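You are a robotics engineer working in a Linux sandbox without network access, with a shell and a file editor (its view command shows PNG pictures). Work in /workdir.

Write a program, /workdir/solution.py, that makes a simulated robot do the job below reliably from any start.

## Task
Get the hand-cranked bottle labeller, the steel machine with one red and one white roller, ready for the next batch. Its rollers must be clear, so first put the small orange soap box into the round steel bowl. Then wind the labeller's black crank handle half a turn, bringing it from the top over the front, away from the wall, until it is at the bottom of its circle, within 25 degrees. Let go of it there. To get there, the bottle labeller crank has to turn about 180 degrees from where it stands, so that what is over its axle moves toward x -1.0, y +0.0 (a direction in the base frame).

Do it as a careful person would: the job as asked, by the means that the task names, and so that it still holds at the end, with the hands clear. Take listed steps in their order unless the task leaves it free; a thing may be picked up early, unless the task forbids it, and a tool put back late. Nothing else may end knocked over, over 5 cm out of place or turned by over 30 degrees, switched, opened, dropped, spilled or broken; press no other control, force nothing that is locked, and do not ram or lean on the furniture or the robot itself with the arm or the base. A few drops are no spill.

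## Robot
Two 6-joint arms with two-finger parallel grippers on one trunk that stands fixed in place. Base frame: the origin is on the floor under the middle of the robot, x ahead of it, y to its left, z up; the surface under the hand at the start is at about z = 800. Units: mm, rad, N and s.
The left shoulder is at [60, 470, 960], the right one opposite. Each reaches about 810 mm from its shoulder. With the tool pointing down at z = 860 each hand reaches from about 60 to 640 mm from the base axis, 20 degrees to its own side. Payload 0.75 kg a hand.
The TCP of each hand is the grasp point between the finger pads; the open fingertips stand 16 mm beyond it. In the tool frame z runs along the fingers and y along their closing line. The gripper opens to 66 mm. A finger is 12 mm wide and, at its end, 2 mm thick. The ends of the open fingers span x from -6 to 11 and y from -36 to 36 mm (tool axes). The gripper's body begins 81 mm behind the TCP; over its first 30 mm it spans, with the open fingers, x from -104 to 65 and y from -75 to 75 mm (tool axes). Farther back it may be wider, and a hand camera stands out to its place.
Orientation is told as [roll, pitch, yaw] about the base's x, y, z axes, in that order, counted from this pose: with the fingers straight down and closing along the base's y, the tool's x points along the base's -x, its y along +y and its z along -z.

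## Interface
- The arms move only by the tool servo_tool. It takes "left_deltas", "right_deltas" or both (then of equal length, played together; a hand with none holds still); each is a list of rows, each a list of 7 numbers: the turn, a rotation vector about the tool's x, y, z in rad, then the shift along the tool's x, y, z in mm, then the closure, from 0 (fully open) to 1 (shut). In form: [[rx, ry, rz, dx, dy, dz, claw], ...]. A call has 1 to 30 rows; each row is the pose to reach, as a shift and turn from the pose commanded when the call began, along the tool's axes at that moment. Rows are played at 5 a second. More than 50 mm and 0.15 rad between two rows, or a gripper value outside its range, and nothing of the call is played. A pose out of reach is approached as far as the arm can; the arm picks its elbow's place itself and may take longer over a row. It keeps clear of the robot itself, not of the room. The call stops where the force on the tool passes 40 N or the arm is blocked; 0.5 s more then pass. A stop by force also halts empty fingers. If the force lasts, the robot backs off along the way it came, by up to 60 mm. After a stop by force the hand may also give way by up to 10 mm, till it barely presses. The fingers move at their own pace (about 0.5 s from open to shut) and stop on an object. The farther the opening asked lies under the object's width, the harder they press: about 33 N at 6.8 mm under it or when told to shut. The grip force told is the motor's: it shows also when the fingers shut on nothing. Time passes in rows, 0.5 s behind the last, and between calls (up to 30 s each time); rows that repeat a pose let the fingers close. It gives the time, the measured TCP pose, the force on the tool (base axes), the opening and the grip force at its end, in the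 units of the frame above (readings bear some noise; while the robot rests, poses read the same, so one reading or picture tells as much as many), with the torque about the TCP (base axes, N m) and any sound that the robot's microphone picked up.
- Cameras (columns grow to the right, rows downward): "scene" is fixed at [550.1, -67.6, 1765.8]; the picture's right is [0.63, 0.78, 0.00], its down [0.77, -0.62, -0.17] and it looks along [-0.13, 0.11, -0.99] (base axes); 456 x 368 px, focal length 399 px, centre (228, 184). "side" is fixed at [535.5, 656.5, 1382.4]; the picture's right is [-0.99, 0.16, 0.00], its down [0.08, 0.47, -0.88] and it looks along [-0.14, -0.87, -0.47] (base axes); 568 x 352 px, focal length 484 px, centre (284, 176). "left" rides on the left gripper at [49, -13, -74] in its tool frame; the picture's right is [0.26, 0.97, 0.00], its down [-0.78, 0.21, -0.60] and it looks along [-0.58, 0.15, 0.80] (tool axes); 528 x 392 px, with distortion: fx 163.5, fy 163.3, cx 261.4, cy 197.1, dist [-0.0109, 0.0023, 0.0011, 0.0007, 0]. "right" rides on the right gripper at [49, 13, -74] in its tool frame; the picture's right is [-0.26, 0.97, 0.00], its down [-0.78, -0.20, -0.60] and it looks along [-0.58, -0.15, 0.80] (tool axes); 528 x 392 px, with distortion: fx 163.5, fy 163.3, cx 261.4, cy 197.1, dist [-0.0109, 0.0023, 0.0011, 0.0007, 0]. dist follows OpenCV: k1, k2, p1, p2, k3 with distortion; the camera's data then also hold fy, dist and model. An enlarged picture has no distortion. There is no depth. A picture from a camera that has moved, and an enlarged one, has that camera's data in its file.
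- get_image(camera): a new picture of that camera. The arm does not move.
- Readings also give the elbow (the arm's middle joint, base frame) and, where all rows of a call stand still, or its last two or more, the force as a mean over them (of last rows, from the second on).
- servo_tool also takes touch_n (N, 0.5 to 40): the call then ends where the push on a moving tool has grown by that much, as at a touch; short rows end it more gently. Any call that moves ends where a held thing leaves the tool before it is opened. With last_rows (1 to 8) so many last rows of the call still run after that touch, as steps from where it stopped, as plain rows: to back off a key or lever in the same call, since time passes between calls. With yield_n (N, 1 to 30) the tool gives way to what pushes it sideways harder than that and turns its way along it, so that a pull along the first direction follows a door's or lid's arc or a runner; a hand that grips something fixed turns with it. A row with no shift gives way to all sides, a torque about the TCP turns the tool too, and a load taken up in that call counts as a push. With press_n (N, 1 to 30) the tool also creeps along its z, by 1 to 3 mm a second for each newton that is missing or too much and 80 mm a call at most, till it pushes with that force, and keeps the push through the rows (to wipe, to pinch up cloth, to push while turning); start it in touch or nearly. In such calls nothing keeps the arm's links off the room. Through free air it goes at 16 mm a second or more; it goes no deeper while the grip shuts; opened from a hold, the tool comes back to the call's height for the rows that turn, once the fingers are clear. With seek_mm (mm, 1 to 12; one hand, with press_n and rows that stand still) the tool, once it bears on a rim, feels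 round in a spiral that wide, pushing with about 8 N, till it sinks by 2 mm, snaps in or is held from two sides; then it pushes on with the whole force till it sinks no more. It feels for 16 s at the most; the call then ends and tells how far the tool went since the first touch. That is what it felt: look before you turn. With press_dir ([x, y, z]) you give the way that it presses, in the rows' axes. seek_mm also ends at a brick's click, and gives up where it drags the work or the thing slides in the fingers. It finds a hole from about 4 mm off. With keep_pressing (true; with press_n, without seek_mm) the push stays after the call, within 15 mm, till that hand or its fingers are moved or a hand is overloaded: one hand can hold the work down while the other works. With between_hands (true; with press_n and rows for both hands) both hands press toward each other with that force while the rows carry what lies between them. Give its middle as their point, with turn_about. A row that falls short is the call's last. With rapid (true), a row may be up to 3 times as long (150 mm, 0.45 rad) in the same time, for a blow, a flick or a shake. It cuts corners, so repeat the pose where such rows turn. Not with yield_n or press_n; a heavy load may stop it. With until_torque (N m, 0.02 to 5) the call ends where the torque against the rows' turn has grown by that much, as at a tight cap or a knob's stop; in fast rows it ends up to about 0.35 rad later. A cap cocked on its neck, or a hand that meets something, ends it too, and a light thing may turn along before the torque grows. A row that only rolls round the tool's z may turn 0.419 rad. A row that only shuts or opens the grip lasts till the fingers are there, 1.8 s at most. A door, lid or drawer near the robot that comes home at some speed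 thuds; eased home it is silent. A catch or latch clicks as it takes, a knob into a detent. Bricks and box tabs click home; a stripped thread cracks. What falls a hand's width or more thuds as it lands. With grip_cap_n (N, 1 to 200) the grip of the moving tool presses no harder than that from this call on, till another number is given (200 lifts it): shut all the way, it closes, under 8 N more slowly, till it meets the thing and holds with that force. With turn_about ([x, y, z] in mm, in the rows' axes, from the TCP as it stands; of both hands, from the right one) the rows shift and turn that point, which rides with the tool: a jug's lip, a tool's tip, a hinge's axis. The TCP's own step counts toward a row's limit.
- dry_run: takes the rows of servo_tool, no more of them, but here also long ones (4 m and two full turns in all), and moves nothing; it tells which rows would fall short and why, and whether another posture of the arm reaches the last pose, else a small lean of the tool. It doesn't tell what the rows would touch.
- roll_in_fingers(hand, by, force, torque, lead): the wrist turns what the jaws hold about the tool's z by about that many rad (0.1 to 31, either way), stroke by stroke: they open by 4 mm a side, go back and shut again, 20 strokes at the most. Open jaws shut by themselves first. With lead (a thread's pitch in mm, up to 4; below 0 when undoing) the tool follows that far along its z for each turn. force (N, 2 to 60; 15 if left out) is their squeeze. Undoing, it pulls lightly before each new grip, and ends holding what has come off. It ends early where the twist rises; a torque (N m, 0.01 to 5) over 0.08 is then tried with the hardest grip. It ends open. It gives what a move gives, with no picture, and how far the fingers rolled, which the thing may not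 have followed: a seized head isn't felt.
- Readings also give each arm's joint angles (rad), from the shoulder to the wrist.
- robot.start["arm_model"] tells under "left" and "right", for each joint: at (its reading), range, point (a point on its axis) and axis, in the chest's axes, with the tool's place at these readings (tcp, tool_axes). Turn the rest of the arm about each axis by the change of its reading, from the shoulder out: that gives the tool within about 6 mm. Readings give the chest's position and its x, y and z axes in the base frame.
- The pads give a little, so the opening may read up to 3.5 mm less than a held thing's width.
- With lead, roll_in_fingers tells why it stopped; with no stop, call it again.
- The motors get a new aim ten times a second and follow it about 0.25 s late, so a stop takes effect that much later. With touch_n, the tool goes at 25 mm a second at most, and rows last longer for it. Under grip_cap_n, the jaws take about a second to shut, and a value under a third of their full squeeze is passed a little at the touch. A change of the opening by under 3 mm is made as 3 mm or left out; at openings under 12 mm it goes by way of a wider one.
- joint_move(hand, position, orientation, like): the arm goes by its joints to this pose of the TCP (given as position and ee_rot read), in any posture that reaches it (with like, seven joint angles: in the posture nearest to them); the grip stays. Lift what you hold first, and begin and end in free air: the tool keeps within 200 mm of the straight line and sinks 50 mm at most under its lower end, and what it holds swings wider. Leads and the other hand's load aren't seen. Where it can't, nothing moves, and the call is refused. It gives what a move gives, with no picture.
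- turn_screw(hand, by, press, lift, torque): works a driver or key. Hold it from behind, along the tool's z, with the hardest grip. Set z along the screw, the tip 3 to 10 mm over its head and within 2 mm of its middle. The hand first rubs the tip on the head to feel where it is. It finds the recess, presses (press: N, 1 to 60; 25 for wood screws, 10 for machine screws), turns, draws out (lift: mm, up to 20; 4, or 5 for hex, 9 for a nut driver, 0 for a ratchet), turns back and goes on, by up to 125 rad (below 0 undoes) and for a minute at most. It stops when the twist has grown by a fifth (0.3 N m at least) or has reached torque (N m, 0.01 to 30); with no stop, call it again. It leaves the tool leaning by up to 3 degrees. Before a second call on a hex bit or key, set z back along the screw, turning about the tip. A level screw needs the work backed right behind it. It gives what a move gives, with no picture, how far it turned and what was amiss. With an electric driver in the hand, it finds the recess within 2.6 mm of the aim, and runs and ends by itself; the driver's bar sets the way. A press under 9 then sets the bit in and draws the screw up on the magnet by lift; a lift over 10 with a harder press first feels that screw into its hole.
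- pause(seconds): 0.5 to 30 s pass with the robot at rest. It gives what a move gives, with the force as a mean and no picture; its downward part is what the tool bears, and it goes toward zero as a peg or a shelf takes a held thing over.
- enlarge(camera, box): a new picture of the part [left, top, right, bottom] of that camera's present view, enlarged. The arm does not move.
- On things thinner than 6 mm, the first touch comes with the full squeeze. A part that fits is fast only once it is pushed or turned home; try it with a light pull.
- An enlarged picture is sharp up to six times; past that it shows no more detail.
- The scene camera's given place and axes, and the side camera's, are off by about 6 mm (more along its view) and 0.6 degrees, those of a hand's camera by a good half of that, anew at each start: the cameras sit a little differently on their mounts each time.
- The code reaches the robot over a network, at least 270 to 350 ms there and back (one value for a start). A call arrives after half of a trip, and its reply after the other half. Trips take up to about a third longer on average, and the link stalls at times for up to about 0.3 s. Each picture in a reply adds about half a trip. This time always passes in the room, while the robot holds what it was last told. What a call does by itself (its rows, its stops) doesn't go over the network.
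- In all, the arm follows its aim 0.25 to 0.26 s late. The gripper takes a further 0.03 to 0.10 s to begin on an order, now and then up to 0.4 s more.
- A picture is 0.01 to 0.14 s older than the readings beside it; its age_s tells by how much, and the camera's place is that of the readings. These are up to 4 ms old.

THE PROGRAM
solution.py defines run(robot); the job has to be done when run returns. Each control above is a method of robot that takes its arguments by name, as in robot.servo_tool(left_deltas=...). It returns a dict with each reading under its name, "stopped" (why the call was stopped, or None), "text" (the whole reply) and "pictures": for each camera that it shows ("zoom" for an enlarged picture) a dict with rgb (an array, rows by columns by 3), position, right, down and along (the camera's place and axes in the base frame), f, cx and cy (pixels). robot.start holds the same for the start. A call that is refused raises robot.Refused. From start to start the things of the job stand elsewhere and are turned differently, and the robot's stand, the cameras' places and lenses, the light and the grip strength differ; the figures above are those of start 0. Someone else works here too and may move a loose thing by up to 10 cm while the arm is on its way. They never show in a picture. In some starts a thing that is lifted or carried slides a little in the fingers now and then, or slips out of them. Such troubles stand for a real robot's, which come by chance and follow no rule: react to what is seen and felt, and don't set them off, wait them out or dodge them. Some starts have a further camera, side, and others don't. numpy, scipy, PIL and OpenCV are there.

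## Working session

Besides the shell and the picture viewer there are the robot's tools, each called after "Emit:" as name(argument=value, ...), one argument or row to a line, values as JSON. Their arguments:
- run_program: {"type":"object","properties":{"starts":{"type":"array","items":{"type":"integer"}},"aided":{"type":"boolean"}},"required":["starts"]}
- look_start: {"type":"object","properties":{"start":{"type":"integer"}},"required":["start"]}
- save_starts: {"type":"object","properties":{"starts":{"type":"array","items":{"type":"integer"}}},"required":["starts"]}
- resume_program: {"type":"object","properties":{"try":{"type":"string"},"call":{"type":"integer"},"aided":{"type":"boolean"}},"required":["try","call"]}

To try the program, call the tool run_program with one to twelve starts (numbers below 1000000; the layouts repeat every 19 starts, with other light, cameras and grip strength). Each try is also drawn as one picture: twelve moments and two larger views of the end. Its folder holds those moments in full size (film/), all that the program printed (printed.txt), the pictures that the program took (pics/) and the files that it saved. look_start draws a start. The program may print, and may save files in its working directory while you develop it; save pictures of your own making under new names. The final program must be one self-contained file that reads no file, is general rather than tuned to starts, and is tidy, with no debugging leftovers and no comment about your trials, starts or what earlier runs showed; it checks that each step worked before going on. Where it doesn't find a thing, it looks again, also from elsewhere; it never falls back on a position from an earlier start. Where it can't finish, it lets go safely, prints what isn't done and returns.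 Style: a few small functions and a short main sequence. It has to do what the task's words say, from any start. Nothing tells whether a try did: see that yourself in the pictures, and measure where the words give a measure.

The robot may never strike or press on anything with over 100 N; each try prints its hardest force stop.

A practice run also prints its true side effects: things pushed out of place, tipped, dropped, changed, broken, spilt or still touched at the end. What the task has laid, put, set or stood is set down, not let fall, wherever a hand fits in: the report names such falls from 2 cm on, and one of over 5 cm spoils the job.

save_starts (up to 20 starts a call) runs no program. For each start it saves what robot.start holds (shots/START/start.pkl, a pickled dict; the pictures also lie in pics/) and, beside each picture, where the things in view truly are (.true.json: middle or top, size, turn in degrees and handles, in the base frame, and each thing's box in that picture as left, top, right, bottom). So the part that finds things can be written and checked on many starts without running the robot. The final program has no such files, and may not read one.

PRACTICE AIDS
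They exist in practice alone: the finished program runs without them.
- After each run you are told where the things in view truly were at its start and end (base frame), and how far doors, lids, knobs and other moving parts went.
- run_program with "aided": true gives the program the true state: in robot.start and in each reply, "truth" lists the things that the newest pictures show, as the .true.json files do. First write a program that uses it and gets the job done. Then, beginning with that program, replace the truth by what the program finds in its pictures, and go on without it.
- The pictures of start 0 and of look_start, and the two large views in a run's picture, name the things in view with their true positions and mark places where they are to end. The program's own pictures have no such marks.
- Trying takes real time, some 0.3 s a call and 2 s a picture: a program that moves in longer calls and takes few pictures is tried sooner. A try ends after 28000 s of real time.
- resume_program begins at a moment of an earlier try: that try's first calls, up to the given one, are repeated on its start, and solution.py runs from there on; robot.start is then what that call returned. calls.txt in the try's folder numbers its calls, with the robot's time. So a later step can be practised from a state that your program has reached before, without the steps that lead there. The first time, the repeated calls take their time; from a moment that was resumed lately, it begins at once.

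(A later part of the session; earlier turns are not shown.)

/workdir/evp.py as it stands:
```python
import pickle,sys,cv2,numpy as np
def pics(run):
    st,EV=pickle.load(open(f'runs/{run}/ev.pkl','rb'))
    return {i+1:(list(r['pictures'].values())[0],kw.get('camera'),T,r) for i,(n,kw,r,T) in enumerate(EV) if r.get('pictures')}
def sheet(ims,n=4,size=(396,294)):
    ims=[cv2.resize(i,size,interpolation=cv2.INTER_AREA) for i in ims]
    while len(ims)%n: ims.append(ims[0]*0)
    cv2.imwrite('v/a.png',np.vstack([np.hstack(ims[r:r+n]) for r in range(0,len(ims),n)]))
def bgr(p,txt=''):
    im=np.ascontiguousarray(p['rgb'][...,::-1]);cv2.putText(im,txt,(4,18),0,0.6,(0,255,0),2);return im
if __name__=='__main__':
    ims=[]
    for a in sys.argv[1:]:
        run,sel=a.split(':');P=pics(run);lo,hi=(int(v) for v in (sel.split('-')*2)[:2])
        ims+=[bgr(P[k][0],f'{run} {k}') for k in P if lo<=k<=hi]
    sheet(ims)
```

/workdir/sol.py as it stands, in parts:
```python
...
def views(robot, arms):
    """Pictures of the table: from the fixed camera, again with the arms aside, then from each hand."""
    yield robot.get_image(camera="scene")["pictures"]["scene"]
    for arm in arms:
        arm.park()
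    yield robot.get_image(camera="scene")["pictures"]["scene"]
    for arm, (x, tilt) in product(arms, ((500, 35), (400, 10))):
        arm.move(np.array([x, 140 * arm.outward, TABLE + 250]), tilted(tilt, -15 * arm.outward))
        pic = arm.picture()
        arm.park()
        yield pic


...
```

Emit:
run_program(
  starts=[1,5,13,3,12,17],
  aided=true,
)

```text
start 1: the program ran to its end; ended at 70 s after 38 calls; force stops 0; side effects: picked soap was dropped, not set down; picked soap box was let fall 14 cm into its place; picture: runs/014_start1/film.png
truly, at the start (base frame, mm): picked soap box middle [678.0, -80.0, 917.0], turned 180.0 degrees; steel wash bowl middle [503.0, 7.0, 838.0], turned 124.0 degrees; bottle labeller crank middle [698.0, -51.0, 886.0], turned to 0.0 degrees (shut 0.0, open 360.0); unstamped soap bar middle [436.0, -210.0, 812.0], turned -90.0 degrees; unstamped soap bar middle [436.0, -295.0, 812.0], turned -90.0 degrees; unstamped soap bar middle [436.0, -380.0, 812.0], turned -90.0 degrees; bottle labeller idle roller middle [658.0, -80.0, 875.0], turned to 9.6 degrees (shut 0.0, open 360.0); soap stamping press handle middle [731.0, -300.0, 973.0], turned to -0.0 degrees (shut 0.0, open 40.0)
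truly, at the end (base frame, mm): picked soap box middle [530.0, -104.0, 842.0], turned 88.0 degrees; steel wash bowl middle [503.0, 7.0, 838.0], turned 124.0 degrees; bottle labeller crank middle [698.0, -51.0, 886.0], turned to 0.0 degrees (shut 0.0, open 360.0); unstamped soap bar middle [436.0, -295.0, 812.0], turned -90.0 degrees; unstamped soap bar middle [436.0, -380.0, 812.0], turned -90.0 degrees; unstamped soap bar middle [436.0, -210.0, 812.0], turned -90.0 degrees; coaster blank middle [436.0, -520.0, 803.0], turned -90.0 degrees; coaster blank middle [436.0, -630.0, 803.0], turned -90.0 degrees; soap stamping press handle middle [731.0, -300.0, 973.0], turned to -0.0 degrees (shut 0.0, open 40.0)
truly, parts that move: bottle labeller crank turns from 0 (shut) to 360 (open) degrees: 0 at the start, 0 to 0 on the way, 0 at the end; bottle labeller idle roller turns from 0 (shut) to 360 (open) degrees: 9.6 at the start, -314.6 to 17.9 on the way, -314.6 at the end; soap stamping press handle turns from 0 (shut) to 40 (open) degrees: -0 at the start, -0 to -0 on the way, -0 at the end; coaster heat press handle turns from 0 (shut) to 40 (open) degrees: -0 at the start, -0 to -0 on the way, -0 at the end; room light switch rocker turns from -7 (shut) to 7 (open) degrees: 7 at the start, 7 to 7 on the way, 7 at the end
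k 0.3779754884634859 box [530, -104, 842] 88.0 90 crank 0.0
Not done: put the soap box into the bowl; wind the crank to the bottom. Reason: the soap box lies out of reach.

start 5: the program ran to its end; ended at 103 s after 55 calls; force stops 0; side effects: none; picture: runs/014_start5/film.png
truly, at the start (base frame, mm): picked soap box middle [628.0, -30.0, 917.0], turned -180.0 degrees; steel wash bowl middle [419.0, 26.0, 838.0], turned -179.0 degrees; bottle labeller crank middle [648.0, -1.0, 886.0], turned to 0.0 degrees (shut 0.0, open 360.0); unstamped soap bar middle [256.0, -160.0, 812.0], turned -90.0 degrees; unstamped soap bar middle [256.0, -245.0, 812.0], turned -90.0 degrees; unstamped soap bar middle [256.0, -330.0, 812.0], turned -90.0 degrees; bottle labeller idle roller middle [608.0, -30.0, 875.0], turned to 9.6 degrees (shut 0.0, open 360.0); soap stamping press handle middle [681.0, -250.0, 973.0], turned to -0.0 degrees (shut 0.0, open 40.0)
truly, at the end (base frame, mm): picked soap box middle [410.0, 24.0, 839.0], turned -128.0 degrees; steel wash bowl middle [419.0, 27.0, 838.0], turned -179.0 degrees; bottle labeller crank middle [648.0, -1.0, 886.0], turned to -0.0 degrees (shut 0.0, open 360.0); unstamped soap bar middle [256.0, -330.0, 812.0], turned -90.0 degrees; unstamped soap bar middle [256.0, -245.0, 812.0], turned -90.0 degrees; coaster blank middle [256.0, -470.0, 803.0], turned -90.0 degrees; unstamped soap bar middle [256.0, -160.0, 812.0], turned -90.0 degrees; coaster blank middle [256.0, -580.0, 803.0], turned -90.0 degrees; soap stamping press handle middle [681.0, -250.0, 973.0], turned to -0.0 degrees (shut 0.0, open 40.0); coaster heat press handle middle [692.0, -460.0, 959.0], turned to -0.0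 degrees (shut 0.0, open 40.0)
truly, parts that move: bottle labeller crank turns from 0 (shut) to 360 (open) degrees: 0 at the start, 0 to 0 on the way, -0 at the end; bottle labeller idle roller turns from 0 (shut) to 360 (open) degrees: 9.6 at the start, 9.6 to 17.3 on the way, 17.3 at the end; soap stamping press handle turns from 0 (shut) to 40 (open) degrees: -0 at the start, -0 to -0 on the way, -0 at the end; coaster heat press handle turns from 0 (shut) to 40 (open) degrees: -0 at the start, -0 to -0 on the way, -0 at the end; room light switch rocker turns from -7 (shut) to 7 (open) degrees: 7 at the start, 7 to 7 on the way, 7 at the end
k 0.6382023971929702 box [496, -74, 830] -153.0 0 crank -0.0
Done: the soap box is in the bowl and the crank handle is at the bottom.

start 13: the program ran to its end; ended at 162 s after 75 calls; force stops 0; side effects: picked soap was dropped, not set down; picked soap box was let fall 19 cm into its place; picture: runs/014_start13/film.png
truly, at the start (base frame, mm): picked soap box middle [678.0, -80.0, 917.0], turned 180.0 degrees; steel wash bowl middle [483.0, -35.0, 838.0], turned 118.0 degrees; bottle labeller crank middle [698.0, -51.0, 886.0], turned to 0.0 degrees (shut 0.0, open 360.0); unstamped soap bar middle [310.0, -210.0, 812.0], turned -90.0 degrees; unstamped soap bar middle [310.0, -295.0, 812.0], turned -90.0 degrees; unstamped soap bar middle [310.0, -380.0, 812.0], turned -90.0 degrees; bottle labeller idle roller middle [658.0, -80.0, 875.0], turned to 9.6 degrees (shut 0.0, open 360.0); coaster blank middle [310.0, -520.0, 803.0], turned -90.0 degrees; soap stamping press handle middle [731.0, -300.0, 973.0], turned to -0.0 degrees (shut 0.0, open 40.0)
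truly, at the end (base frame, mm): picked soap box middle [395.0, -195.0, 816.0], turned -40.0 degrees; steel wash bowl middle [483.0, -35.0, 838.0], turned 118.0 degrees; bottle labeller crank middle [698.0, -51.0, 886.0], turned to -0.0 degrees (shut 0.0, open 360.0); unstamped soap bar middle [310.0, -295.0, 812.0], turned -90.0 degrees; unstamped soap bar middle [310.0, -380.0, 812.0], turned -90.0 degrees; unstamped soap bar middle [310.0, -210.0, 812.0], turned -90.0 degrees; coaster blank middle [310.0, -520.0, 803.0], turned -90.0 degrees; coaster blank middle [310.0, -630.0, 803.0], turned -90.0 degrees; soap stamping press handle middle [731.0, -300.0, 973.0], turned to -0.0 degrees (shut 0.0, open 40.0)
truly, parts that move: bottle labeller crank turns from 0 (shut) to 360 (open) degrees: 0 at the start, 0 to 0 on the way, -0 at the end; bottle labeller idle roller turns from 0 (shut) to 360 (open) degrees: 9.6 at the start, 9.4 to 9.6 on the way, 9.4 at the end; soap stamping press handle turns from 0 (shut) to 40 (open) degrees: -0 at the start, -0 to -0 on the way, -0 at the end; coaster heat press handle turns from 0 (shut) to 40 (open) degrees: -0 at the start, -0 to -0 on the way, -0 at the end
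k 0.899869594308089 box [395, -195, 816] -40.0 90 crank -0.0
Not done: put the soap box into the bowl; wind the crank to the bottom. Reason: the soap box was not found.

start 3: the program ran to its end; ended at 104 s after 52 calls; force stops 0; side effects: picked soap box was let fall 3 cm into its place; picture: runs/014_start3/film.png
truly, at the start (base frame, mm): picked soap box middle [678.0, -80.0, 917.0], turned -180.0 degrees; steel wash bowl middle [510.0, 10.0, 838.0], turned -56.0 degrees; bottle labeller crank middle [698.0, -51.0, 886.0], turned to 0.0 degrees (shut 0.0, open 360.0); unstamped soap bar middle [360.0, -178.0, 812.0], turned -90.0 degrees; unstamped soap bar middle [360.0, -263.0, 812.0], turned -90.0 degrees; unstamped soap bar middle [360.0, -348.0, 812.0], turned -90.0 degrees; bottle labeller idle roller middle [658.0, -80.0, 875.0], turned to 9.6 degrees (shut 0.0, open 360.0)
truly, at the end (base frame, mm): picked soap box middle [503.0, 10.0, 825.0], turned -127.0 degrees; steel wash bowl middle [510.0, 10.0, 838.0], turned -56.0 degrees; bottle labeller crank middle [698.0, -51.0, 886.0], turned to -0.0 degrees (shut 0.0, open 360.0); unstamped soap bar middle [360.0, -348.0, 812.0], turned -90.0 degrees; unstamped soap bar middle [360.0, -263.0, 812.0], turned -90.0 degrees; unstamped soap bar middle [360.0, -178.0, 812.0], turned -90.0 degrees; coaster blank middle [360.0, -488.0, 803.0], turned -90.0 degrees; coaster blank middle [360.0, -598.0, 803.0], turned -90.0 degrees; soap stamping press handle middle [731.0, -300.0, 973.0], turned to -0.0 degrees (shut 0.0, open 40.0)
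truly, parts that move: bottle labeller crank turns from 0 (shut) to 360 (open) degrees: 0 at the start, 0 to 0 on the way, -0 at the end; bottle labeller idle roller turns from 0 (shut) to 360 (open) degrees: 9.6 at the start, 9.4 to 9.6 on the way, 9.5 at the end; soap stamping press handle turns from 0 (shut) to 40 (open) degrees: -0 at the start, -0 to -0 on the way, -0 at the end; coaster heat press handle turns from 0 (shut) to 40 (open) degrees: -0 at the start, -0 to -0 on the way, -0 at the end
k 0.9215057712814614 box [551, -188, 816] -178.0 90 crank -0.0
Done: the soap box is in the bowl and the crank handle is at the bottom.

start 12: the program ran to its end; ended at 80 s after 43 calls; force stops 0; side effects: picked soap was dropped, not set down; picked soap box was let fall 19 cm into its place; picture: runs/014_start12/film.png
truly, at the start (base frame, mm): picked soap box middle [628.0, -30.0, 917.0], turned 180.0 degrees; steel wash bowl middle [414.0, -34.0, 838.0], turned 30.0 degrees; bottle labeller crank middle [648.0, -1.0, 886.0], turned to 0.0 degrees (shut 0.0, open 360.0); unstamped soap bar middle [310.0, -207.0, 812.0], turned -90.0 degrees; unstamped soap bar middle [310.0, -292.0, 812.0], turned -90.0 degrees; unstamped soap bar middle [310.0, -377.0, 812.0], turned -90.0 degrees; bottle labeller idle roller middle [608.0, -30.0, 875.0], turned to 9.6 degrees (shut 0.0, open 360.0); soap stamping press handle middle [681.0, -250.0, 973.0], turned to -0.0 degrees (shut 0.0, open 40.0)
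truly, at the end (base frame, mm): picked soap box middle [348.0, -216.0, 834.0], turned 19.0 degrees; steel wash bowl middle [414.0, -34.0, 838.0], turned 30.0 degrees; bottle labeller crank middle [648.0, -1.0, 886.0], turned to -0.0 degrees (shut 0.0, open 360.0); unstamped soap bar middle [310.0, -292.0, 812.0], turned -90.0 degrees; unstamped soap bar middle [310.0, -377.0, 812.0], turned -90.0 degrees; unstamped soap bar middle [306.0, -208.0, 812.0], turned -92.0 degrees; coaster blank middle [310.0, -517.0, 803.0], turned -90.0 degrees; coaster blank middle [310.0, -627.0, 803.0], turned -90.0 degrees; soap stamping press handle middle [681.0, -250.0, 973.0], turned to -0.0 degrees (shut 0.0, open 40.0); coaster heat press handle middle [692.0, -460.0, 959.0], turned to -0.0 degrees (shut 0.0, open 40.0)
truly, parts that move: bottle labeller crank turns from 0 (shut) to 360 (open) degrees: 0 at the start, 0 to 0 on the way, -0 at the end; bottle labeller idle roller turns from 0 (shut) to 360 (open) degrees: 9.6 at the start, 9.6 to 10.2 on the way, 10.1 at the end; soap stamping press handle turns from 0 (shut) to 40 (open) degrees: -0 at the start, -0 to -0 on the way, -0 at the end; coaster heat press handle turns from 0 (shut) to 40 (open) degrees: -0 at the start, -0 to -0 on the way, -0 at the end; room light switch rocker turns from -7 (shut) to 7 (open) degrees: 7 at the start, 7 to 7 on the way, 7 at the end
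k 0.9961740939927883 box [348, -216, 834] 19.0 98 crank -0.0
Not done: put the soap box into the bowl; wind the crank to the bottom. Reason: the soap box was not found.

start 17: the program ran to its end; ended at 144 s after 73 calls; force stops 0; side effects: none; picture: runs/014_start17/film.png
truly, at the start (base frame, mm): picked soap box middle [678.0, -80.0, 917.0], turned -180.0 degrees; steel wash bowl middle [389.0, 7.0, 838.0], turned 2.0 degrees; bottle labeller crank middle [698.0, -51.0, 886.0], turned to 0.0 degrees (shut 0.0, open 360.0); unstamped soap bar middle [360.0, -143.0, 812.0], turned -90.0 degrees; unstamped soap bar middle [360.0, -228.0, 812.0], turned -90.0 degrees; unstamped soap bar middle [360.0, -313.0, 812.0], turned -90.0 degrees; bottle labeller idle roller middle [658.0, -80.0, 875.0], turned to 9.6 degrees (shut 0.0, open 360.0)
truly, at the end (base frame, mm): picked soap box middle [353.0, -7.0, 839.0], turned -119.0 degrees; steel wash bowl middle [360.0, -1.0, 838.0], turned 2.0 degrees; bottle labeller crank middle [698.0, -51.0, 886.0], turned to -0.0 degrees (shut 0.0, open 360.0); unstamped soap bar middle [360.0, -313.0, 812.0], turned -90.0 degrees; unstamped soap bar middle [360.0, -228.0, 812.0], turned -90.0 degrees; coaster blank middle [360.0, -453.0, 803.0], turned -90.0 degrees; unstamped soap bar middle [360.0, -143.0, 812.0], turned -90.0 degrees; coaster blank middle [360.0, -563.0, 803.0], turned -90.0 degrees; soap stamping press handle middle [731.0, -300.0, 973.0], turned to -0.0 degrees (shut 0.0, open 40.0)
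truly, parts that move: bottle labeller crank turns from 0 (shut) to 360 (open) degrees: 0 at the start, 0 to 0 on the way, -0 at the end; bottle labeller idle roller turns from 0 (shut) to 360 (open) degrees: 9.6 at the start, 8.9 to 10.5 on the way, 10.5 at the end; soap stamping press handle turns from 0 (shut) to 40 (open) degrees: -0 at the start, -0 to -0 on the way, -0 at the end; coaster heat press handle turns from 0 (shut) to 40 (open) degrees: -0 at the start, -0 to -0 on the way, -0 at the end
k 0.7990138929480999 box [459, -109, 830] -145.0 0 crank -0.0
Done: the soap box is in the bowl and the crank handle is at the bottom.
```

```bash
cd /workdir; for s in 1 13 12 17; do echo == $s; grep '#' runs/014_start$s/log.txt | tail -n +7| cut -c1-90; done; python evp.py 014_start1:22-38 014_start13:24-48 014_start12:24-43
```

```text
== 1
# 26 search [506.   4. 875.] box [530, -104, 842] 88.0 90 crank 0.0
# 27 find_box None box [530, -104, 842] 88.0 90 crank 0.0
# 30 find_box None box [530, -104, 842] 88.0 90 crank 0.0
# 33 find_box None box [530, -104, 842] 88.0 90 crank 0.0
# 36 find_box [ 756. -109.  820.] box [530, -104, 842] 88.0 90 crank 0.0
== 13
# 25 search [483. -33. 875.] box [395, -195, 816] -40.0 90 crank -0.0
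# 26 find_box None box [395, -195, 816] -40.0 90 crank -0.0
# 29 find_box None box [395, -195, 816] -40.0 90 crank -0.0
# 32 find_box None box [395, -195, 816] -40.0 90 crank -0.0
# 35 find_box None box [395, -195, 816] -40.0 90 crank -0.0
# 38 find_box None box [395, -195, 816] -40.0 90 crank -0.0
# 41 find_box [ 379. -176.  856.] box [395, -195, 816] -40.0 90 crank -0.0
# 43 find_box [ 399. -181.  814.] box [395, -195, 816] -40.0 90 crank -0.0
# 46 find_box [ 389. -189.  805.] box [395, -195, 816] -40.0 90 crank -0.0
# 48 find_box None box [395, -195, 816] -40.0 90 crank -0.0
# 50 find_box None box [395, -195, 816] -40.0 90 crank -0.0
# 52 find_box None box [395, -195, 816] -40.0 90 crank -0.0
# 54 find_box None box [395, -195, 816] -40.0 90 crank -0.0
# 54 pick_box None box [395, -195, 816] -40.0 90 crank -0.0
# 57 search [484. -34. 875.] box [395, -195, 816] -40.0 90 crank -0.0
# 58 find_box None box [395, -195, 816] -40.0 90 crank -0.0
# 61 find_box None box [395, -195, 816] -40.0 90 crank -0.0
# 64 find_box None box [395, -195, 816] -40.0 90 crank -0.0
# 67 find_box None box [395, -195, 816] -40.0 90 crank -0.0
# 70 find_box None box [395, -195, 816] -40.0 90 crank -0.0
# 73 find_box None box [395, -195, 816] -40.0 90 crank -0.0
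== 12
# 25 search [414. -28. 875.] box [348, -216, 834] 19.0 98 crank -0.0
# 26 find_box None box [348, -216, 834] 19.0 98 crank -0.0
# 29 find_box None box [348, -216, 834] 19.0 98 crank -0.0
# 32 find_box None box [348, -216, 834] 19.0 98 crank -0.0
# 35 find_box None box [348, -216, 834] 19.0 98 crank -0.0
# 38 find_box None box [348, -216, 834] 19.0 98 crank -0.0
# 41 find_box None box [348, -216, 834] 19.0 98 crank -0.0
== 17
# 25 search [390.   6. 875.] box [459, -109, 830] -145.0 0 crank -0.0
# 26 find_box [ 464. -108.  834.] box [459, -109, 830] -145.0 0 crank -0.0
# 28 find_box [ 457. -112.  828.] box [459, -109, 830] -145.0 0 crank -0.0
# 30 find_box [ 460. -114.  828.] box [459, -109, 830] -145.0 0 crank -0.0
# 38 pick_box  box [452, -118, 830] -145.0 0 crank -0.0
# 39 set_in_bowl None box [452, -118, 830] -145.0 0 crank -0.0
# 44 search [362.   0. 875.] box [452, -118, 830] -145.0 0 crank -0.0
# 45 find_box [ 453. -116.  834.] box [452, -118, 830] -145.0 0 crank -0.0
# 47 find_box [ 450. -121.  827.] box [452, -118, 830] -145.0 0 crank -0.0
# 49 find_box [ 452. -122.  828.] box [452, -118, 830] -145.0 0 crank -0.0
# 56 pick_box  box [442, -127, 961] -146.0 3 crank -0.0
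# 58 search [352.   0. 881.] box [407, -63, 1053] -120.0 2 crank -0.0
# 60 search [357.  -8. 875.] box [339, -16, 965] -118.0 2 crank -0.0
# 66 let_go None box [353, -7, 839] -119.0 0 crank -0.0
# 66 set_in_bowl None box [353, -7, 839] -119.0 0 crank -0.0
# 71 search [363.   0. 875.] box [353, -7, 839] -119.0 0 crank -0.0
```

View /workdir/v/a.png

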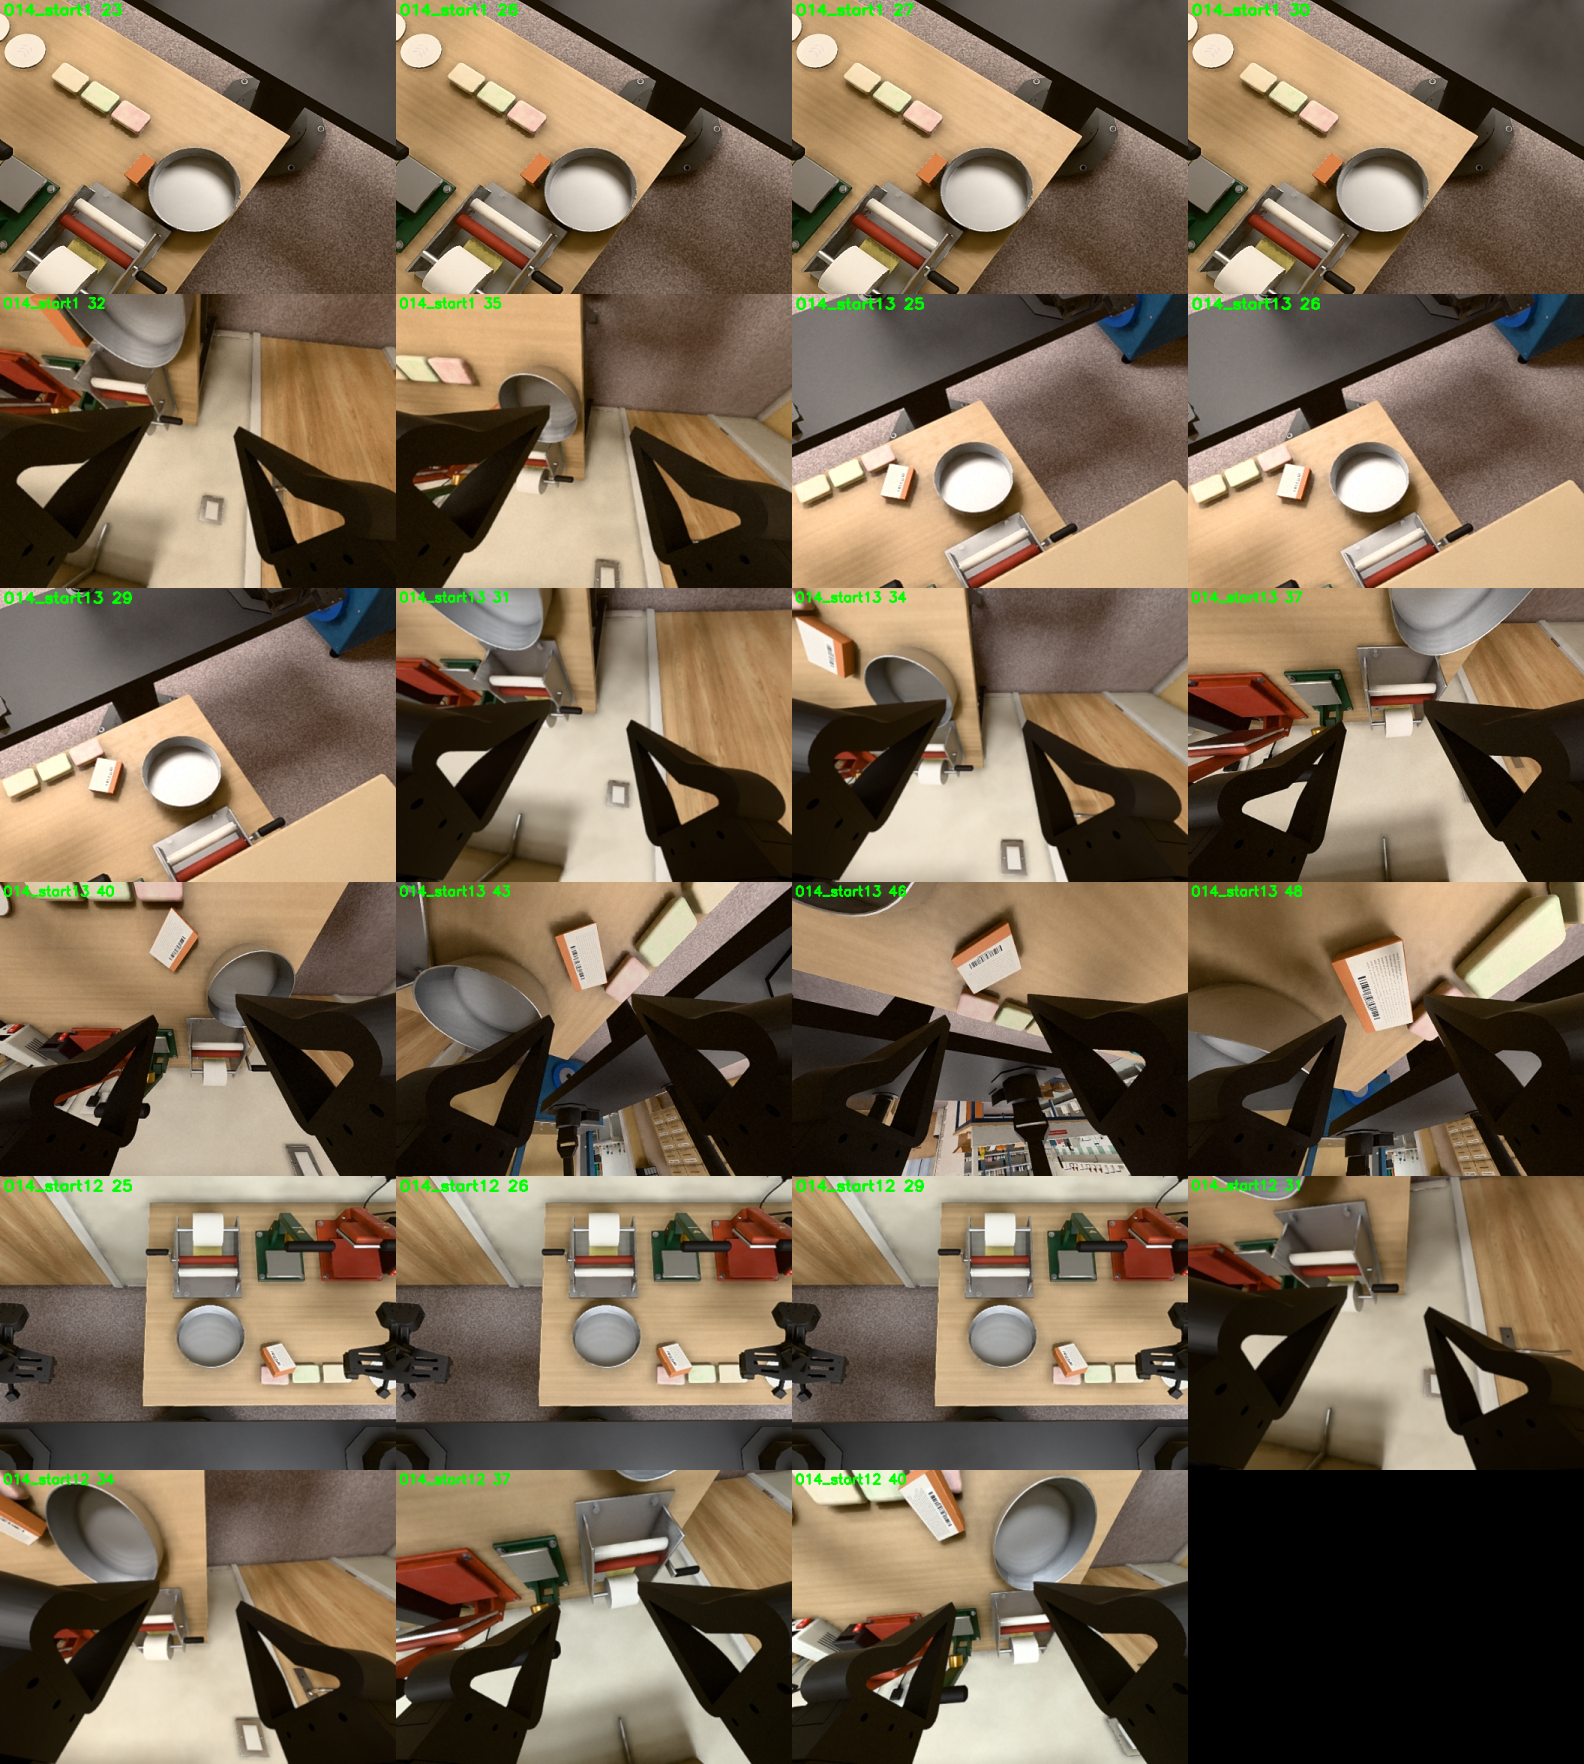

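```bash
cd /workdir; sed -i 's/for arm, (x, tilt) in product(arms, ((500, 35), (400, 10))):/for (x, tilt), arm in product(((400, 0), (500, 20)), arms):/; s/arm.move(np.array(\[x, 140 \* arm.outward, TABLE + 250\]), tilted(tilt, -15 \* arm.outward))/arm.move(np.array([x, 120 * arm.outward, TABLE + 250]), tilted(tilt, -15 * arm.outward))/' sol.py; cat sol.py dev.py > solution.py
```

```text
(no output)
```

Emit:
run_program(
  starts=[101,2001,3002,4003,5004,6005,7006,8007,9008,123456],
)

```text
start 101: the program ran to its end; ended at 124 s after 61 calls; force stops 0; side effects: none; picture: runs/015_start101/film.png
truly, at the start (base frame, mm): picked soap box middle [678.0, -80.0, 917.0], turned 180.0 degrees; steel wash bowl middle [466.0, -44.0, 838.0], turned 81.0 degrees; bottle labeller crank middle [698.0, -51.0, 886.0], turned to 0.0 degrees (shut 0.0, open 360.0); unstamped soap bar middle [360.0, -257.0, 812.0], turned -90.0 degrees; unstamped soap bar middle [360.0, -342.0, 812.0], turned -90.0 degrees; unstamped soap bar middle [360.0, -427.0, 812.0], turned -90.0 degrees; bottle labeller idle roller middle [658.0, -80.0, 875.0], turned to 9.6 degrees (shut 0.0, open 360.0)
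truly, at the end (base frame, mm): picked soap box middle [474.0, -52.0, 839.0], turned -134.0 degrees; steel wash bowl middle [466.0, -44.0, 838.0], turned 81.0 degrees; bottle labeller crank middle [699.0, -51.0, 864.0], turned to 184.5 degrees (shut 0.0, open 360.0); unstamped soap bar middle [360.0, -342.0, 812.0], turned -90.0 degrees; unstamped soap bar middle [360.0, -257.0, 812.0], turned -90.0 degrees; unstamped soap bar middle [360.0, -427.0, 812.0], turned -90.0 degrees; coaster blank middle [360.0, -567.0, 803.0], turned -90.0 degrees; soap stamping press handle middle [731.0, -300.0, 973.0], turned to -0.0 degrees (shut 0.0, open 40.0); coaster blank middle [360.0, -677.0, 803.0], turned -90.0 degrees
truly, parts that move: bottle labeller crank turns from 0 (shut) to 360 (open) degrees: 0 at the start, 0 to 184.5 on the way, 184.5 at the end; bottle labeller idle roller turns from 0 (shut) to 360 (open) degrees: 9.6 at the start, 9.6 to 21.8 on the way, 21.8 at the end; soap stamping press handle turns from 0 (shut) to 40 (open) degrees: -0 at the start, -0 to -0 on the way, -0 at the end; coaster heat press handle turns from 0 (shut) to 40 (open) degrees: -0 at the start, -0 to -0 on the way, -0 at the end; room light switch rocker turns from -7 (shut) to 7 (open) degrees: 7 at the start, 7 to 7 on the way, 7 at the end
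Done: the soap box is in the bowl and the crank handle is at the bottom.

start 2001: the program ran to its end; ended at 118 s after 61 calls; force stops 0; side effects: none; picture: runs/015_start2001/film.png
truly, at the start (base frame, mm): picked soap box middle [678.0, -80.0, 917.0], turned -180.0 degrees; steel wash bowl middle [466.0, -44.0, 838.0], turned 81.0 degrees; bottle labeller crank middle [698.0, -51.0, 886.0], turned to 0.0 degrees (shut 0.0, open 360.0); unstamped soap bar middle [360.0, -257.0, 812.0], turned -90.0 degrees; unstamped soap bar middle [360.0, -342.0, 812.0], turned -90.0 degrees; unstamped soap bar middle [360.0, -427.0, 812.0], turned -90.0 degrees; bottle labeller idle roller middle [658.0, -80.0, 875.0], turned to 9.6 degrees (shut 0.0, open 360.0)
truly, at the end (base frame, mm): picked soap box middle [483.0, -48.0, 839.0], turned -136.0 degrees; steel wash bowl middle [466.0, -44.0, 838.0], turned 81.0 degrees; bottle labeller crank middle [697.0, -51.0, 864.0], turned to 173.8 degrees (shut 0.0, open 360.0); unstamped soap bar middle [360.0, -342.0, 812.0], turned -90.0 degrees; unstamped soap bar middle [360.0, -257.0, 812.0], turned -90.0 degrees; unstamped soap bar middle [360.0, -427.0, 812.0], turned -90.0 degrees; coaster blank middle [360.0, -567.0, 803.0], turned -90.0 degrees; soap stamping press handle middle [731.0, -300.0, 973.0], turned to -0.0 degrees (shut 0.0, open 40.0); coaster blank middle [360.0, -677.0, 803.0], turned -90.0 degrees
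truly, parts that move: bottle labeller crank turns from 0 (shut) to 360 (open) degrees: 0 at the start, 0 to 173.8 on the way, 173.8 at the end; bottle labeller idle roller turns from 0 (shut) to 360 (open) degrees: 9.6 at the start, 9.6 to 17.2 on the way, 17.1 at the end; soap stamping press handle turns from 0 (shut) to 40 (open) degrees: -0 at the start, -0 to -0 on the way, -0 at the end; coaster heat press handle turns from 0 (shut) to 40 (open) degrees: -0 at the start, -0 to -0 on the way, -0 at the end; room light switch rocker turns from -7 (shut) to 7 (open) degrees: 7 at the start, 7 to 7 on the way, 7 at the end
Done: the soap box is in the bowl and the crank handle is at the bottom.

start 3002: the program ran to its end; ended at 126 s after 62 calls; force stops 0; side effects: none; picture: runs/015_start3002/film.png
truly, at the start (base frame, mm): picked soap box middle [678.0, -80.0, 917.0], turned -180.0 degrees; steel wash bowl middle [411.0, 0.0, 838.0], turned 119.0 degrees; bottle labeller crank middle [698.0, -51.0, 886.0], turned to 0.0 degrees (shut 0.0, open 360.0); unstamped soap bar middle [399.0, -210.0, 812.0], turned -90.0 degrees; unstamped soap bar middle [399.0, -295.0, 812.0], turned -90.0 degrees; unstamped soap bar middle [399.0, -380.0, 812.0], turned -90.0 degrees; bottle labeller idle roller middle [658.0, -80.0, 875.0], turned to 9.6 degrees (shut 0.0, open 360.0); soap stamping press handle middle [731.0, -300.0, 973.0], turned to -0.0 degrees (shut 0.0, open 40.0)
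truly, at the end (base frame, mm): picked soap box middle [417.0, -1.0, 839.0], turned -130.0 degrees; steel wash bowl middle [411.0, 0.0, 838.0], turned 119.0 degrees; bottle labeller crank middle [697.0, -51.0, 864.0], turned to 175.8 degrees (shut 0.0, open 360.0); unstamped soap bar middle [399.0, -295.0, 812.0], turned -90.0 degrees; unstamped soap bar middle [399.0, -380.0, 812.0], turned -90.0 degrees; unstamped soap bar middle [399.0, -210.0, 812.0], turned -90.0 degrees; coaster blank middle [399.0, -520.0, 803.0], turned -90.0 degrees; coaster blank middle [399.0, -630.0, 803.0], turned -90.0 degrees; soap stamping press handle middle [731.0, -300.0, 973.0], turned to -0.0 degrees (shut 0.0, open 40.0)
truly, parts that move: bottle labeller crank turns from 0 (shut) to 360 (open) degrees: 0 at the start, -1.7 to 175.8 on the way, 175.8 at the end; bottle labeller idle roller turns from 0 (shut) to 360 (open) degrees: 9.6 at the start, 9.6 to 12.1 on the way, 12.1 at the end; soap stamping press handle turns from 0 (shut) to 40 (open) degrees: -0 at the start, -0 to -0 on the way, -0 at the end; coaster heat press handle turns from 0 (shut) to 40 (open) degrees: -0 at the start, -0 to -0 on the way, -0 at the end; room light switch rocker turns from -7 (shut) to 7 (open) degrees: 7 at the start, 7 to 7 on the way, 7 at the end
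Done: the soap box is in the bowl and the crank handle is at the bottom.

start 4003: the program ran to its end; ended at 134 s after 67 calls; force stops 2, the hardest at 40 N; side effects: none; picture: runs/015_start4003/film.png
truly, at the start (base frame, mm): picked soap box middle [678.0, -80.0, 917.0], turned 180.0 degrees; steel wash bowl middle [483.0, -35.0, 838.0], turned 118.0 degrees; bottle labeller crank middle [698.0, -51.0, 886.0], turned to 0.0 degrees (shut 0.0, open 360.0); unstamped soap bar middle [310.0, -210.0, 812.0], turned -90.0 degrees; unstamped soap bar middle [310.0, -295.0, 812.0], turned -90.0 degrees; unstamped soap bar middle [310.0, -380.0, 812.0], turned -90.0 degrees; bottle labeller idle roller middle [658.0, -80.0, 875.0], turned to 9.6 degrees (shut 0.0, open 360.0); coaster blank middle [310.0, -520.0, 803.0], turned -90.0 degrees; soap stamping press handle middle [731.0, -300.0, 973.0], turned to -0.0 degrees (shut 0.0, open 40.0)
truly, at the end (base frame, mm): picked soap box middle [496.0, -19.0, 839.0], turned -135.0 degrees; steel wash bowl middle [483.0, -35.0, 838.0], turned 118.0 degrees; bottle labeller crank middle [697.0, -51.0, 864.0], turned to 175.0 degrees (shut 0.0, open 360.0); unstamped soap bar middle [310.0, -295.0, 812.0], turned -90.0 degrees; unstamped soap bar middle [310.0, -380.0, 812.0], turned -90.0 degrees; unstamped soap bar middle [310.0, -210.0, 812.0], turned -90.0 degrees; coaster blank middle [310.0, -520.0, 803.0], turned -90.0 degrees; coaster blank middle [310.0, -630.0, 803.0], turned -90.0 degrees; soap stamping press handle middle [731.0, -300.0, 973.0], turned to -0.0 degrees (shut 0.0, open 40.0)
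truly, parts that move: bottle labeller crank turns from 0 (shut) to 360 (open) degrees: 0 at the start, 0 to 175 on the way, 175 at the end; bottle labeller idle roller turns from 0 (shut) to 360 (open) degrees: 9.6 at the start, 9.6 to 18.3 on the way, 18.3 at the end; soap stamping press handle turns from 0 (shut) to 40 (open) degrees: -0 at the start, -0 to -0 on the way, -0 at the end; coaster heat press handle turns from 0 (shut) to 40 (open) degrees: -0 at the start, -0 to -0 on the way, -0 at the end; room light switch rocker turns from -7 (shut) to 7 (open) degrees: 7 at the start, 7 to 7 on the way, 7 at the end
Done: the soap box is in the bowl and the crank handle is at the bottom.

start 5004: the program ran to its end; ended at 123 s after 60 calls; force stops 0; side effects: none; picture: runs/015_start5004/film.png
truly, at the start (base frame, mm): picked soap box middle [678.0, -80.0, 917.0], turned -180.0 degrees; steel wash bowl middle [406.0, -26.0, 838.0], turned 172.0 degrees; bottle labeller crank middle [698.0, -51.0, 886.0], turned to 0.0 degrees (shut 0.0, open 360.0); unstamped soap bar middle [303.0, -210.0, 812.0], turned -90.0 degrees; unstamped soap bar middle [303.0, -295.0, 812.0], turned -90.0 degrees; unstamped soap bar middle [303.0, -380.0, 812.0], turned -90.0 degrees
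truly, at the end (base frame, mm): picked soap box middle [416.0, -30.0, 839.0], turned -128.0 degrees; steel wash bowl middle [406.0, -26.0, 838.0], turned 172.0 degrees; bottle labeller crank middle [698.0, -51.0, 864.0], turned to 179.8 degrees (shut 0.0, open 360.0); unstamped soap bar middle [303.0, -295.0, 812.0], turned -90.0 degrees; unstamped soap bar middle [303.0, -380.0, 812.0], turned -90.0 degrees; unstamped soap bar middle [303.0, -210.0, 812.0], turned -90.0 degrees; coaster blank middle [303.0, -520.0, 803.0], turned -90.0 degrees; coaster blank middle [303.0, -630.0, 803.0], turned -90.0 degrees; soap stamping press handle middle [731.0, -300.0, 973.0], turned to -0.0 degrees (shut 0.0, open 40.0)
truly, parts that move: bottle labeller crank turns from 0 (shut) to 360 (open) degrees: 0 at the start, 0 to 179.8 on the way, 179.8 at the end; soap stamping press handle turns from 0 (shut) to 40 (open) degrees: -0 at the start, -0 to -0 on the way, -0 at the end; bottle labeller idle roller turns from 0 (shut) to 360 (open) degrees: 9.6 at the start, 9.6 to 16.3 on the way, 16.3 at the end; coaster heat press handle turns from 0 (shut) to 40 (open) degrees: -0 at the start, -0 to -0 on the way, -0 at the end; room light switch rocker turns from -7 (shut) to 7 (open) degrees: 7 at the start, 7 to 7 on the way, 7 at the end
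Done: the soap box is in the bowl and the crank handle is at the bottom.

start 6005: the program ran to its end; ended at 82 s after 35 calls; force stops 0; side effects: none; picture: runs/015_start6005/film.png
truly, at the start (base frame, mm): picked soap box middle [678.0, -80.0, 917.0], turned -180.0 degrees; steel wash bowl middle [503.0, 7.0, 838.0], turned 124.0 degrees; bottle labeller crank middle [698.0, -51.0, 886.0], turned to 0.0 degrees (shut 0.0, open 360.0); unstamped soap bar middle [436.0, -210.0, 812.0], turned -90.0 degrees; unstamped soap bar middle [436.0, -295.0, 812.0], turned -90.0 degrees; unstamped soap bar middle [436.0, -380.0, 812.0], turned -90.0 degrees; bottle labeller idle roller middle [658.0, -80.0, 875.0], turned to 9.6 degrees (shut 0.0, open 360.0)
truly, at the end (base frame, mm): picked soap box middle [680.0, -79.0, 917.0], turned 177.0 degrees; steel wash bowl middle [503.0, 7.0, 838.0], turned 124.0 degrees; bottle labeller crank middle [698.0, -51.0, 886.0], turned to -0.0 degrees (shut 0.0, open 360.0); unstamped soap bar middle [436.0, -295.0, 812.0], turned -90.0 degrees; unstamped soap bar middle [436.0, -380.0, 812.0], turned -90.0 degrees; unstamped soap bar middle [436.0, -210.0, 812.0], turned -90.0 degrees; coaster blank middle [436.0, -520.0, 803.0], turned -90.0 degrees; coaster blank middle [436.0, -630.0, 803.0], turned -90.0 degrees; soap stamping press handle middle [731.0, -300.0, 973.0], turned to -0.0 degrees (shut 0.0, open 40.0)
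truly, parts that move: bottle labeller crank turns from 0 (shut) to 360 (open) degrees: 0 at the start, 0 to 0 on the way, -0 at the end; bottle labeller idle roller turns from 0 (shut) to 360 (open) degrees: 9.6 at the start, 9.5 to 9.7 on the way, 9.7 at the end; soap stamping press handle turns from 0 (shut) to 40 (open) degrees: -0 at the start, -0 to -0 on the way, -0 at the end; coaster heat press handle turns from 0 (shut) to 40 (open) degrees: -0 at the start, -0 to -0 on the way, -0 at the end; room light switch rocker turns from -7 (shut) to 7 (open) degrees: 7 at the start, 7 to 7 on the way, 7 at the end
Not done: put the soap box into the bowl; wind the crank to the bottom. Reason: the soap box could not be lowered into the bowl.

start 7006: the program ran to its end; ended at 130 s after 61 calls; force stops 0; side effects: none; picture: runs/015_start7006/film.png
truly, at the start (base frame, mm): picked soap box middle [678.0, -80.0, 917.0], turned 180.0 degrees; steel wash bowl middle [385.0, -24.0, 838.0], turned -83.0 degrees; bottle labeller crank middle [698.0, -51.0, 886.0], turned to 0.0 degrees (shut 0.0, open 360.0); unstamped soap bar middle [360.0, -256.0, 812.0], turned -90.0 degrees; unstamped soap bar middle [360.0, -341.0, 812.0], turned -90.0 degrees; unstamped soap bar middle [360.0, -426.0, 812.0], turned -90.0 degrees
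truly, at the end (base frame, mm): picked soap box middle [383.0, -28.0, 839.0], turned -129.0 degrees; steel wash bowl middle [385.0, -24.0, 838.0], turned -83.0 degrees; bottle labeller crank middle [699.0, -51.0, 864.0], turned to 183.3 degrees (shut 0.0, open 360.0); unstamped soap bar middle [360.0, -341.0, 812.0], turned -90.0 degrees; unstamped soap bar middle [360.0, -256.0, 812.0], turned -90.0 degrees; unstamped soap bar middle [360.0, -426.0, 812.0], turned -90.0 degrees; coaster blank middle [360.0, -566.0, 803.0], turned -90.0 degrees; coaster blank middle [360.0, -676.0, 803.0], turned -90.0 degrees; soap stamping press handle middle [731.0, -300.0, 973.0], turned to -0.0 degrees (shut 0.0, open 40.0)
truly, parts that move: bottle labeller crank turns from 0 (shut) to 360 (open) degrees: 0 at the start, 0 to 183.3 on the way, 183.3 at the end; soap stamping press handle turns from 0 (shut) to 40 (open) degrees: -0 at the start, -0 to -0 on the way, -0 at the end; bottle labeller idle roller turns from 0 (shut) to 360 (open) degrees: 9.6 at the start, 9.6 to 15.5 on the way, 15.5 at the end; coaster heat press handle turns from 0 (shut) to 40 (open) degrees: -0 at the start, -0 to -0 on the way, -0 at the end; room light switch rocker turns from -7 (shut) to 7 (open) degrees: 7 at the start, 7 to 7 on the way, 7 at the end
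Done: the soap box is in the bowl and the crank handle is at the bottom.

start 8007: the program ran to its end; ended at 125 s after 61 calls; force stops 0; side effects: none; picture: runs/015_start8007/film.png
truly, at the start (base frame, mm): picked soap box middle [678.0, -80.0, 917.0], turned -180.0 degrees; steel wash bowl middle [405.0, 17.0, 838.0], turned 176.0 degrees; bottle labeller crank middle [698.0, -51.0, 886.0], turned to 0.0 degrees (shut 0.0, open 360.0); unstamped soap bar middle [426.0, -210.0, 812.0], turned -90.0 degrees; unstamped soap bar middle [426.0, -295.0, 812.0], turned -90.0 degrees; unstamped soap bar middle [426.0, -380.0, 812.0], turned -90.0 degrees; bottle labeller idle roller middle [658.0, -80.0, 875.0], turned to 9.6 degrees (shut 0.0, open 360.0)
truly, at the end (base frame, mm): picked soap box middle [416.0, 11.0, 839.0], turned -124.0 degrees; steel wash bowl middle [405.0, 17.0, 838.0], turned 176.0 degrees; bottle labeller crank middle [700.0, -51.0, 865.0], turned to 191.6 degrees (shut 0.0, open 360.0); unstamped soap bar middle [426.0, -295.0, 812.0], turned -90.0 degrees; unstamped soap bar middle [426.0, -380.0, 812.0], turned -90.0 degrees; unstamped soap bar middle [426.0, -210.0, 812.0], turned -90.0 degrees; coaster blank middle [426.0, -520.0, 803.0], turned -90.0 degrees; coaster blank middle [426.0, -630.0, 803.0], turned -90.0 degrees; soap stamping press handle middle [731.0, -300.0, 973.0], turned to -0.0 degrees (shut 0.0, open 40.0)
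truly, parts that move: bottle labeller crank turns from 0 (shut) to 360 (open) degrees: 0 at the start, 0 to 191.6 on the way, 191.6 at the end; bottle labeller idle roller turns from 0 (shut) to 360 (open) degrees: 9.6 at the start, 9.6 to 13.2 on the way, 13.2 at the end; soap stamping press handle turns from 0 (shut) to 40 (open) degrees: -0 at the start, -0 to -0 on the way, -0 at the end; coaster heat press handle turns from 0 (shut) to 40 (open) degrees: -0 at the start, -0 to -0 on the way, -0 at the end; room light switch rocker turns from -7 (shut) to 7 (open) degrees: 7 at the start, 7 to 7 on the way, 7 at the end
Done: the soap box is in the bowl and the crank handle is at the bottom.

start 9008: the program ran to its end; ended at 127 s after 60 calls; force stops 0; side effects: none; picture: runs/015_start9008/film.png
truly, at the start (base frame, mm): picked soap box middle [678.0, -80.0, 917.0], turned -180.0 degrees; steel wash bowl middle [498.0, -24.0, 838.0], turned -176.0 degrees; bottle labeller crank middle [698.0, -51.0, 886.0], turned to 0.0 degrees (shut 0.0, open 360.0); unstamped soap bar middle [467.0, -210.0, 812.0], turned -90.0 degrees; unstamped soap bar middle [467.0, -295.0, 812.0], turned -90.0 degrees; unstamped soap bar middle [467.0, -380.0, 812.0], turned -90.0 degrees; bottle labeller idle roller middle [658.0, -80.0, 875.0], turned to 9.6 degrees (shut 0.0, open 360.0)
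truly, at the end (base frame, mm): picked soap box middle [500.0, -18.0, 839.0], turned -134.0 degrees; steel wash bowl middle [498.0, -24.0, 838.0], turned -176.0 degrees; bottle labeller crank middle [698.0, -51.0, 864.0], turned to 178.3 degrees (shut 0.0, open 360.0); unstamped soap bar middle [467.0, -295.0, 812.0], turned -90.0 degrees; unstamped soap bar middle [467.0, -380.0, 812.0], turned -90.0 degrees; unstamped soap bar middle [467.0, -210.0, 812.0], turned -90.0 degrees; coaster blank middle [467.0, -520.0, 803.0], turned -90.0 degrees; coaster blank middle [467.0, -630.0, 803.0], turned -90.0 degrees; soap stamping press handle middle [731.0, -300.0, 973.0], turned to -0.0 degrees (shut 0.0, open 40.0)
truly, parts that move: bottle labeller crank turns from 0 (shut) to 360 (open) degrees: 0 at the start, 0 to 178.3 on the way, 178.3 at the end; bottle labeller idle roller turns from 0 (shut) to 360 (open) degrees: 9.6 at the start, 4.1 to 9.6 on the way, 7.6 at the end; soap stamping press handle turns from 0 (shut) to 40 (open) degrees: -0 at the start, -0 to -0 on the way, -0 at the end; coaster heat press handle turns from 0 (shut) to 40 (open) degrees: -0 at the start, -0 to -0 on the way, -0 at the end; room light switch rocker turns from -7 (shut) to 7 (open) degrees: 7 at the start, 7 to 7 on the way, 7 at the end
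Done: the soap box is in the bowl and the crank handle is at the bottom.

start 123456: the program ran to its end; ended at 121 s after 61 calls; force stops 0; side effects: none; picture: runs/015_start123456/film.png
truly, at the start (base frame, mm): picked soap box middle [678.0, -80.0, 917.0], turned -180.0 degrees; steel wash bowl middle [483.0, -35.0, 838.0], turned 118.0 degrees; bottle labeller crank middle [698.0, -51.0, 886.0], turned to 0.0 degrees (shut 0.0, open 360.0); unstamped soap bar middle [310.0, -210.0, 812.0], turned -90.0 degrees; unstamped soap bar middle [310.0, -295.0, 812.0], turned -90.0 degrees; unstamped soap bar middle [310.0, -380.0, 812.0], turned -90.0 degrees; bottle labeller idle roller middle [658.0, -80.0, 875.0], turned to 9.6 degrees (shut 0.0, open 360.0)
truly, at the end (base frame, mm): picked soap box middle [482.0, -20.0, 839.0], turned -134.0 degrees; steel wash bowl middle [483.0, -35.0, 838.0], turned 118.0 degrees; bottle labeller crank middle [699.0, -51.0, 864.0], turned to 185.3 degrees (shut 0.0, open 360.0); unstamped soap bar middle [310.0, -295.0, 812.0], turned -90.0 degrees; unstamped soap bar middle [310.0, -380.0, 812.0], turned -90.0 degrees; unstamped soap bar middle [310.0, -210.0, 812.0], turned -90.0 degrees; coaster blank middle [310.0, -520.0, 803.0], turned -90.0 degrees; coaster blank middle [310.0, -630.0, 803.0], turned -90.0 degrees; soap stamping press handle middle [731.0, -300.0, 973.0], turned to -0.0 degrees (shut 0.0, open 40.0)
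truly, parts that move: bottle labeller crank turns from 0 (shut) to 360 (open) degrees: 0 at the start, 0 to 185.3 on the way, 185.3 at the end; bottle labeller idle roller turns from 0 (shut) to 360 (open) degrees: 9.6 at the start, 9.6 to 20.4 on the way, 20.4 at the end; soap stamping press handle turns from 0 (shut) to 40 (open) degrees: -0 at the start, -0 to -0 on the way, -0 at the end; coaster heat press handle turns from 0 (shut) to 40 (open) degrees: -0 at the start, -0 to -0 on the way, -0 at the end; room light switch rocker turns from -7 (shut) to 7 (open) degrees: 7 at the start, 7 to 7 on the way, 7 at the end
Done: the soap box is in the bowl and the crank handle is at the bottom.
```

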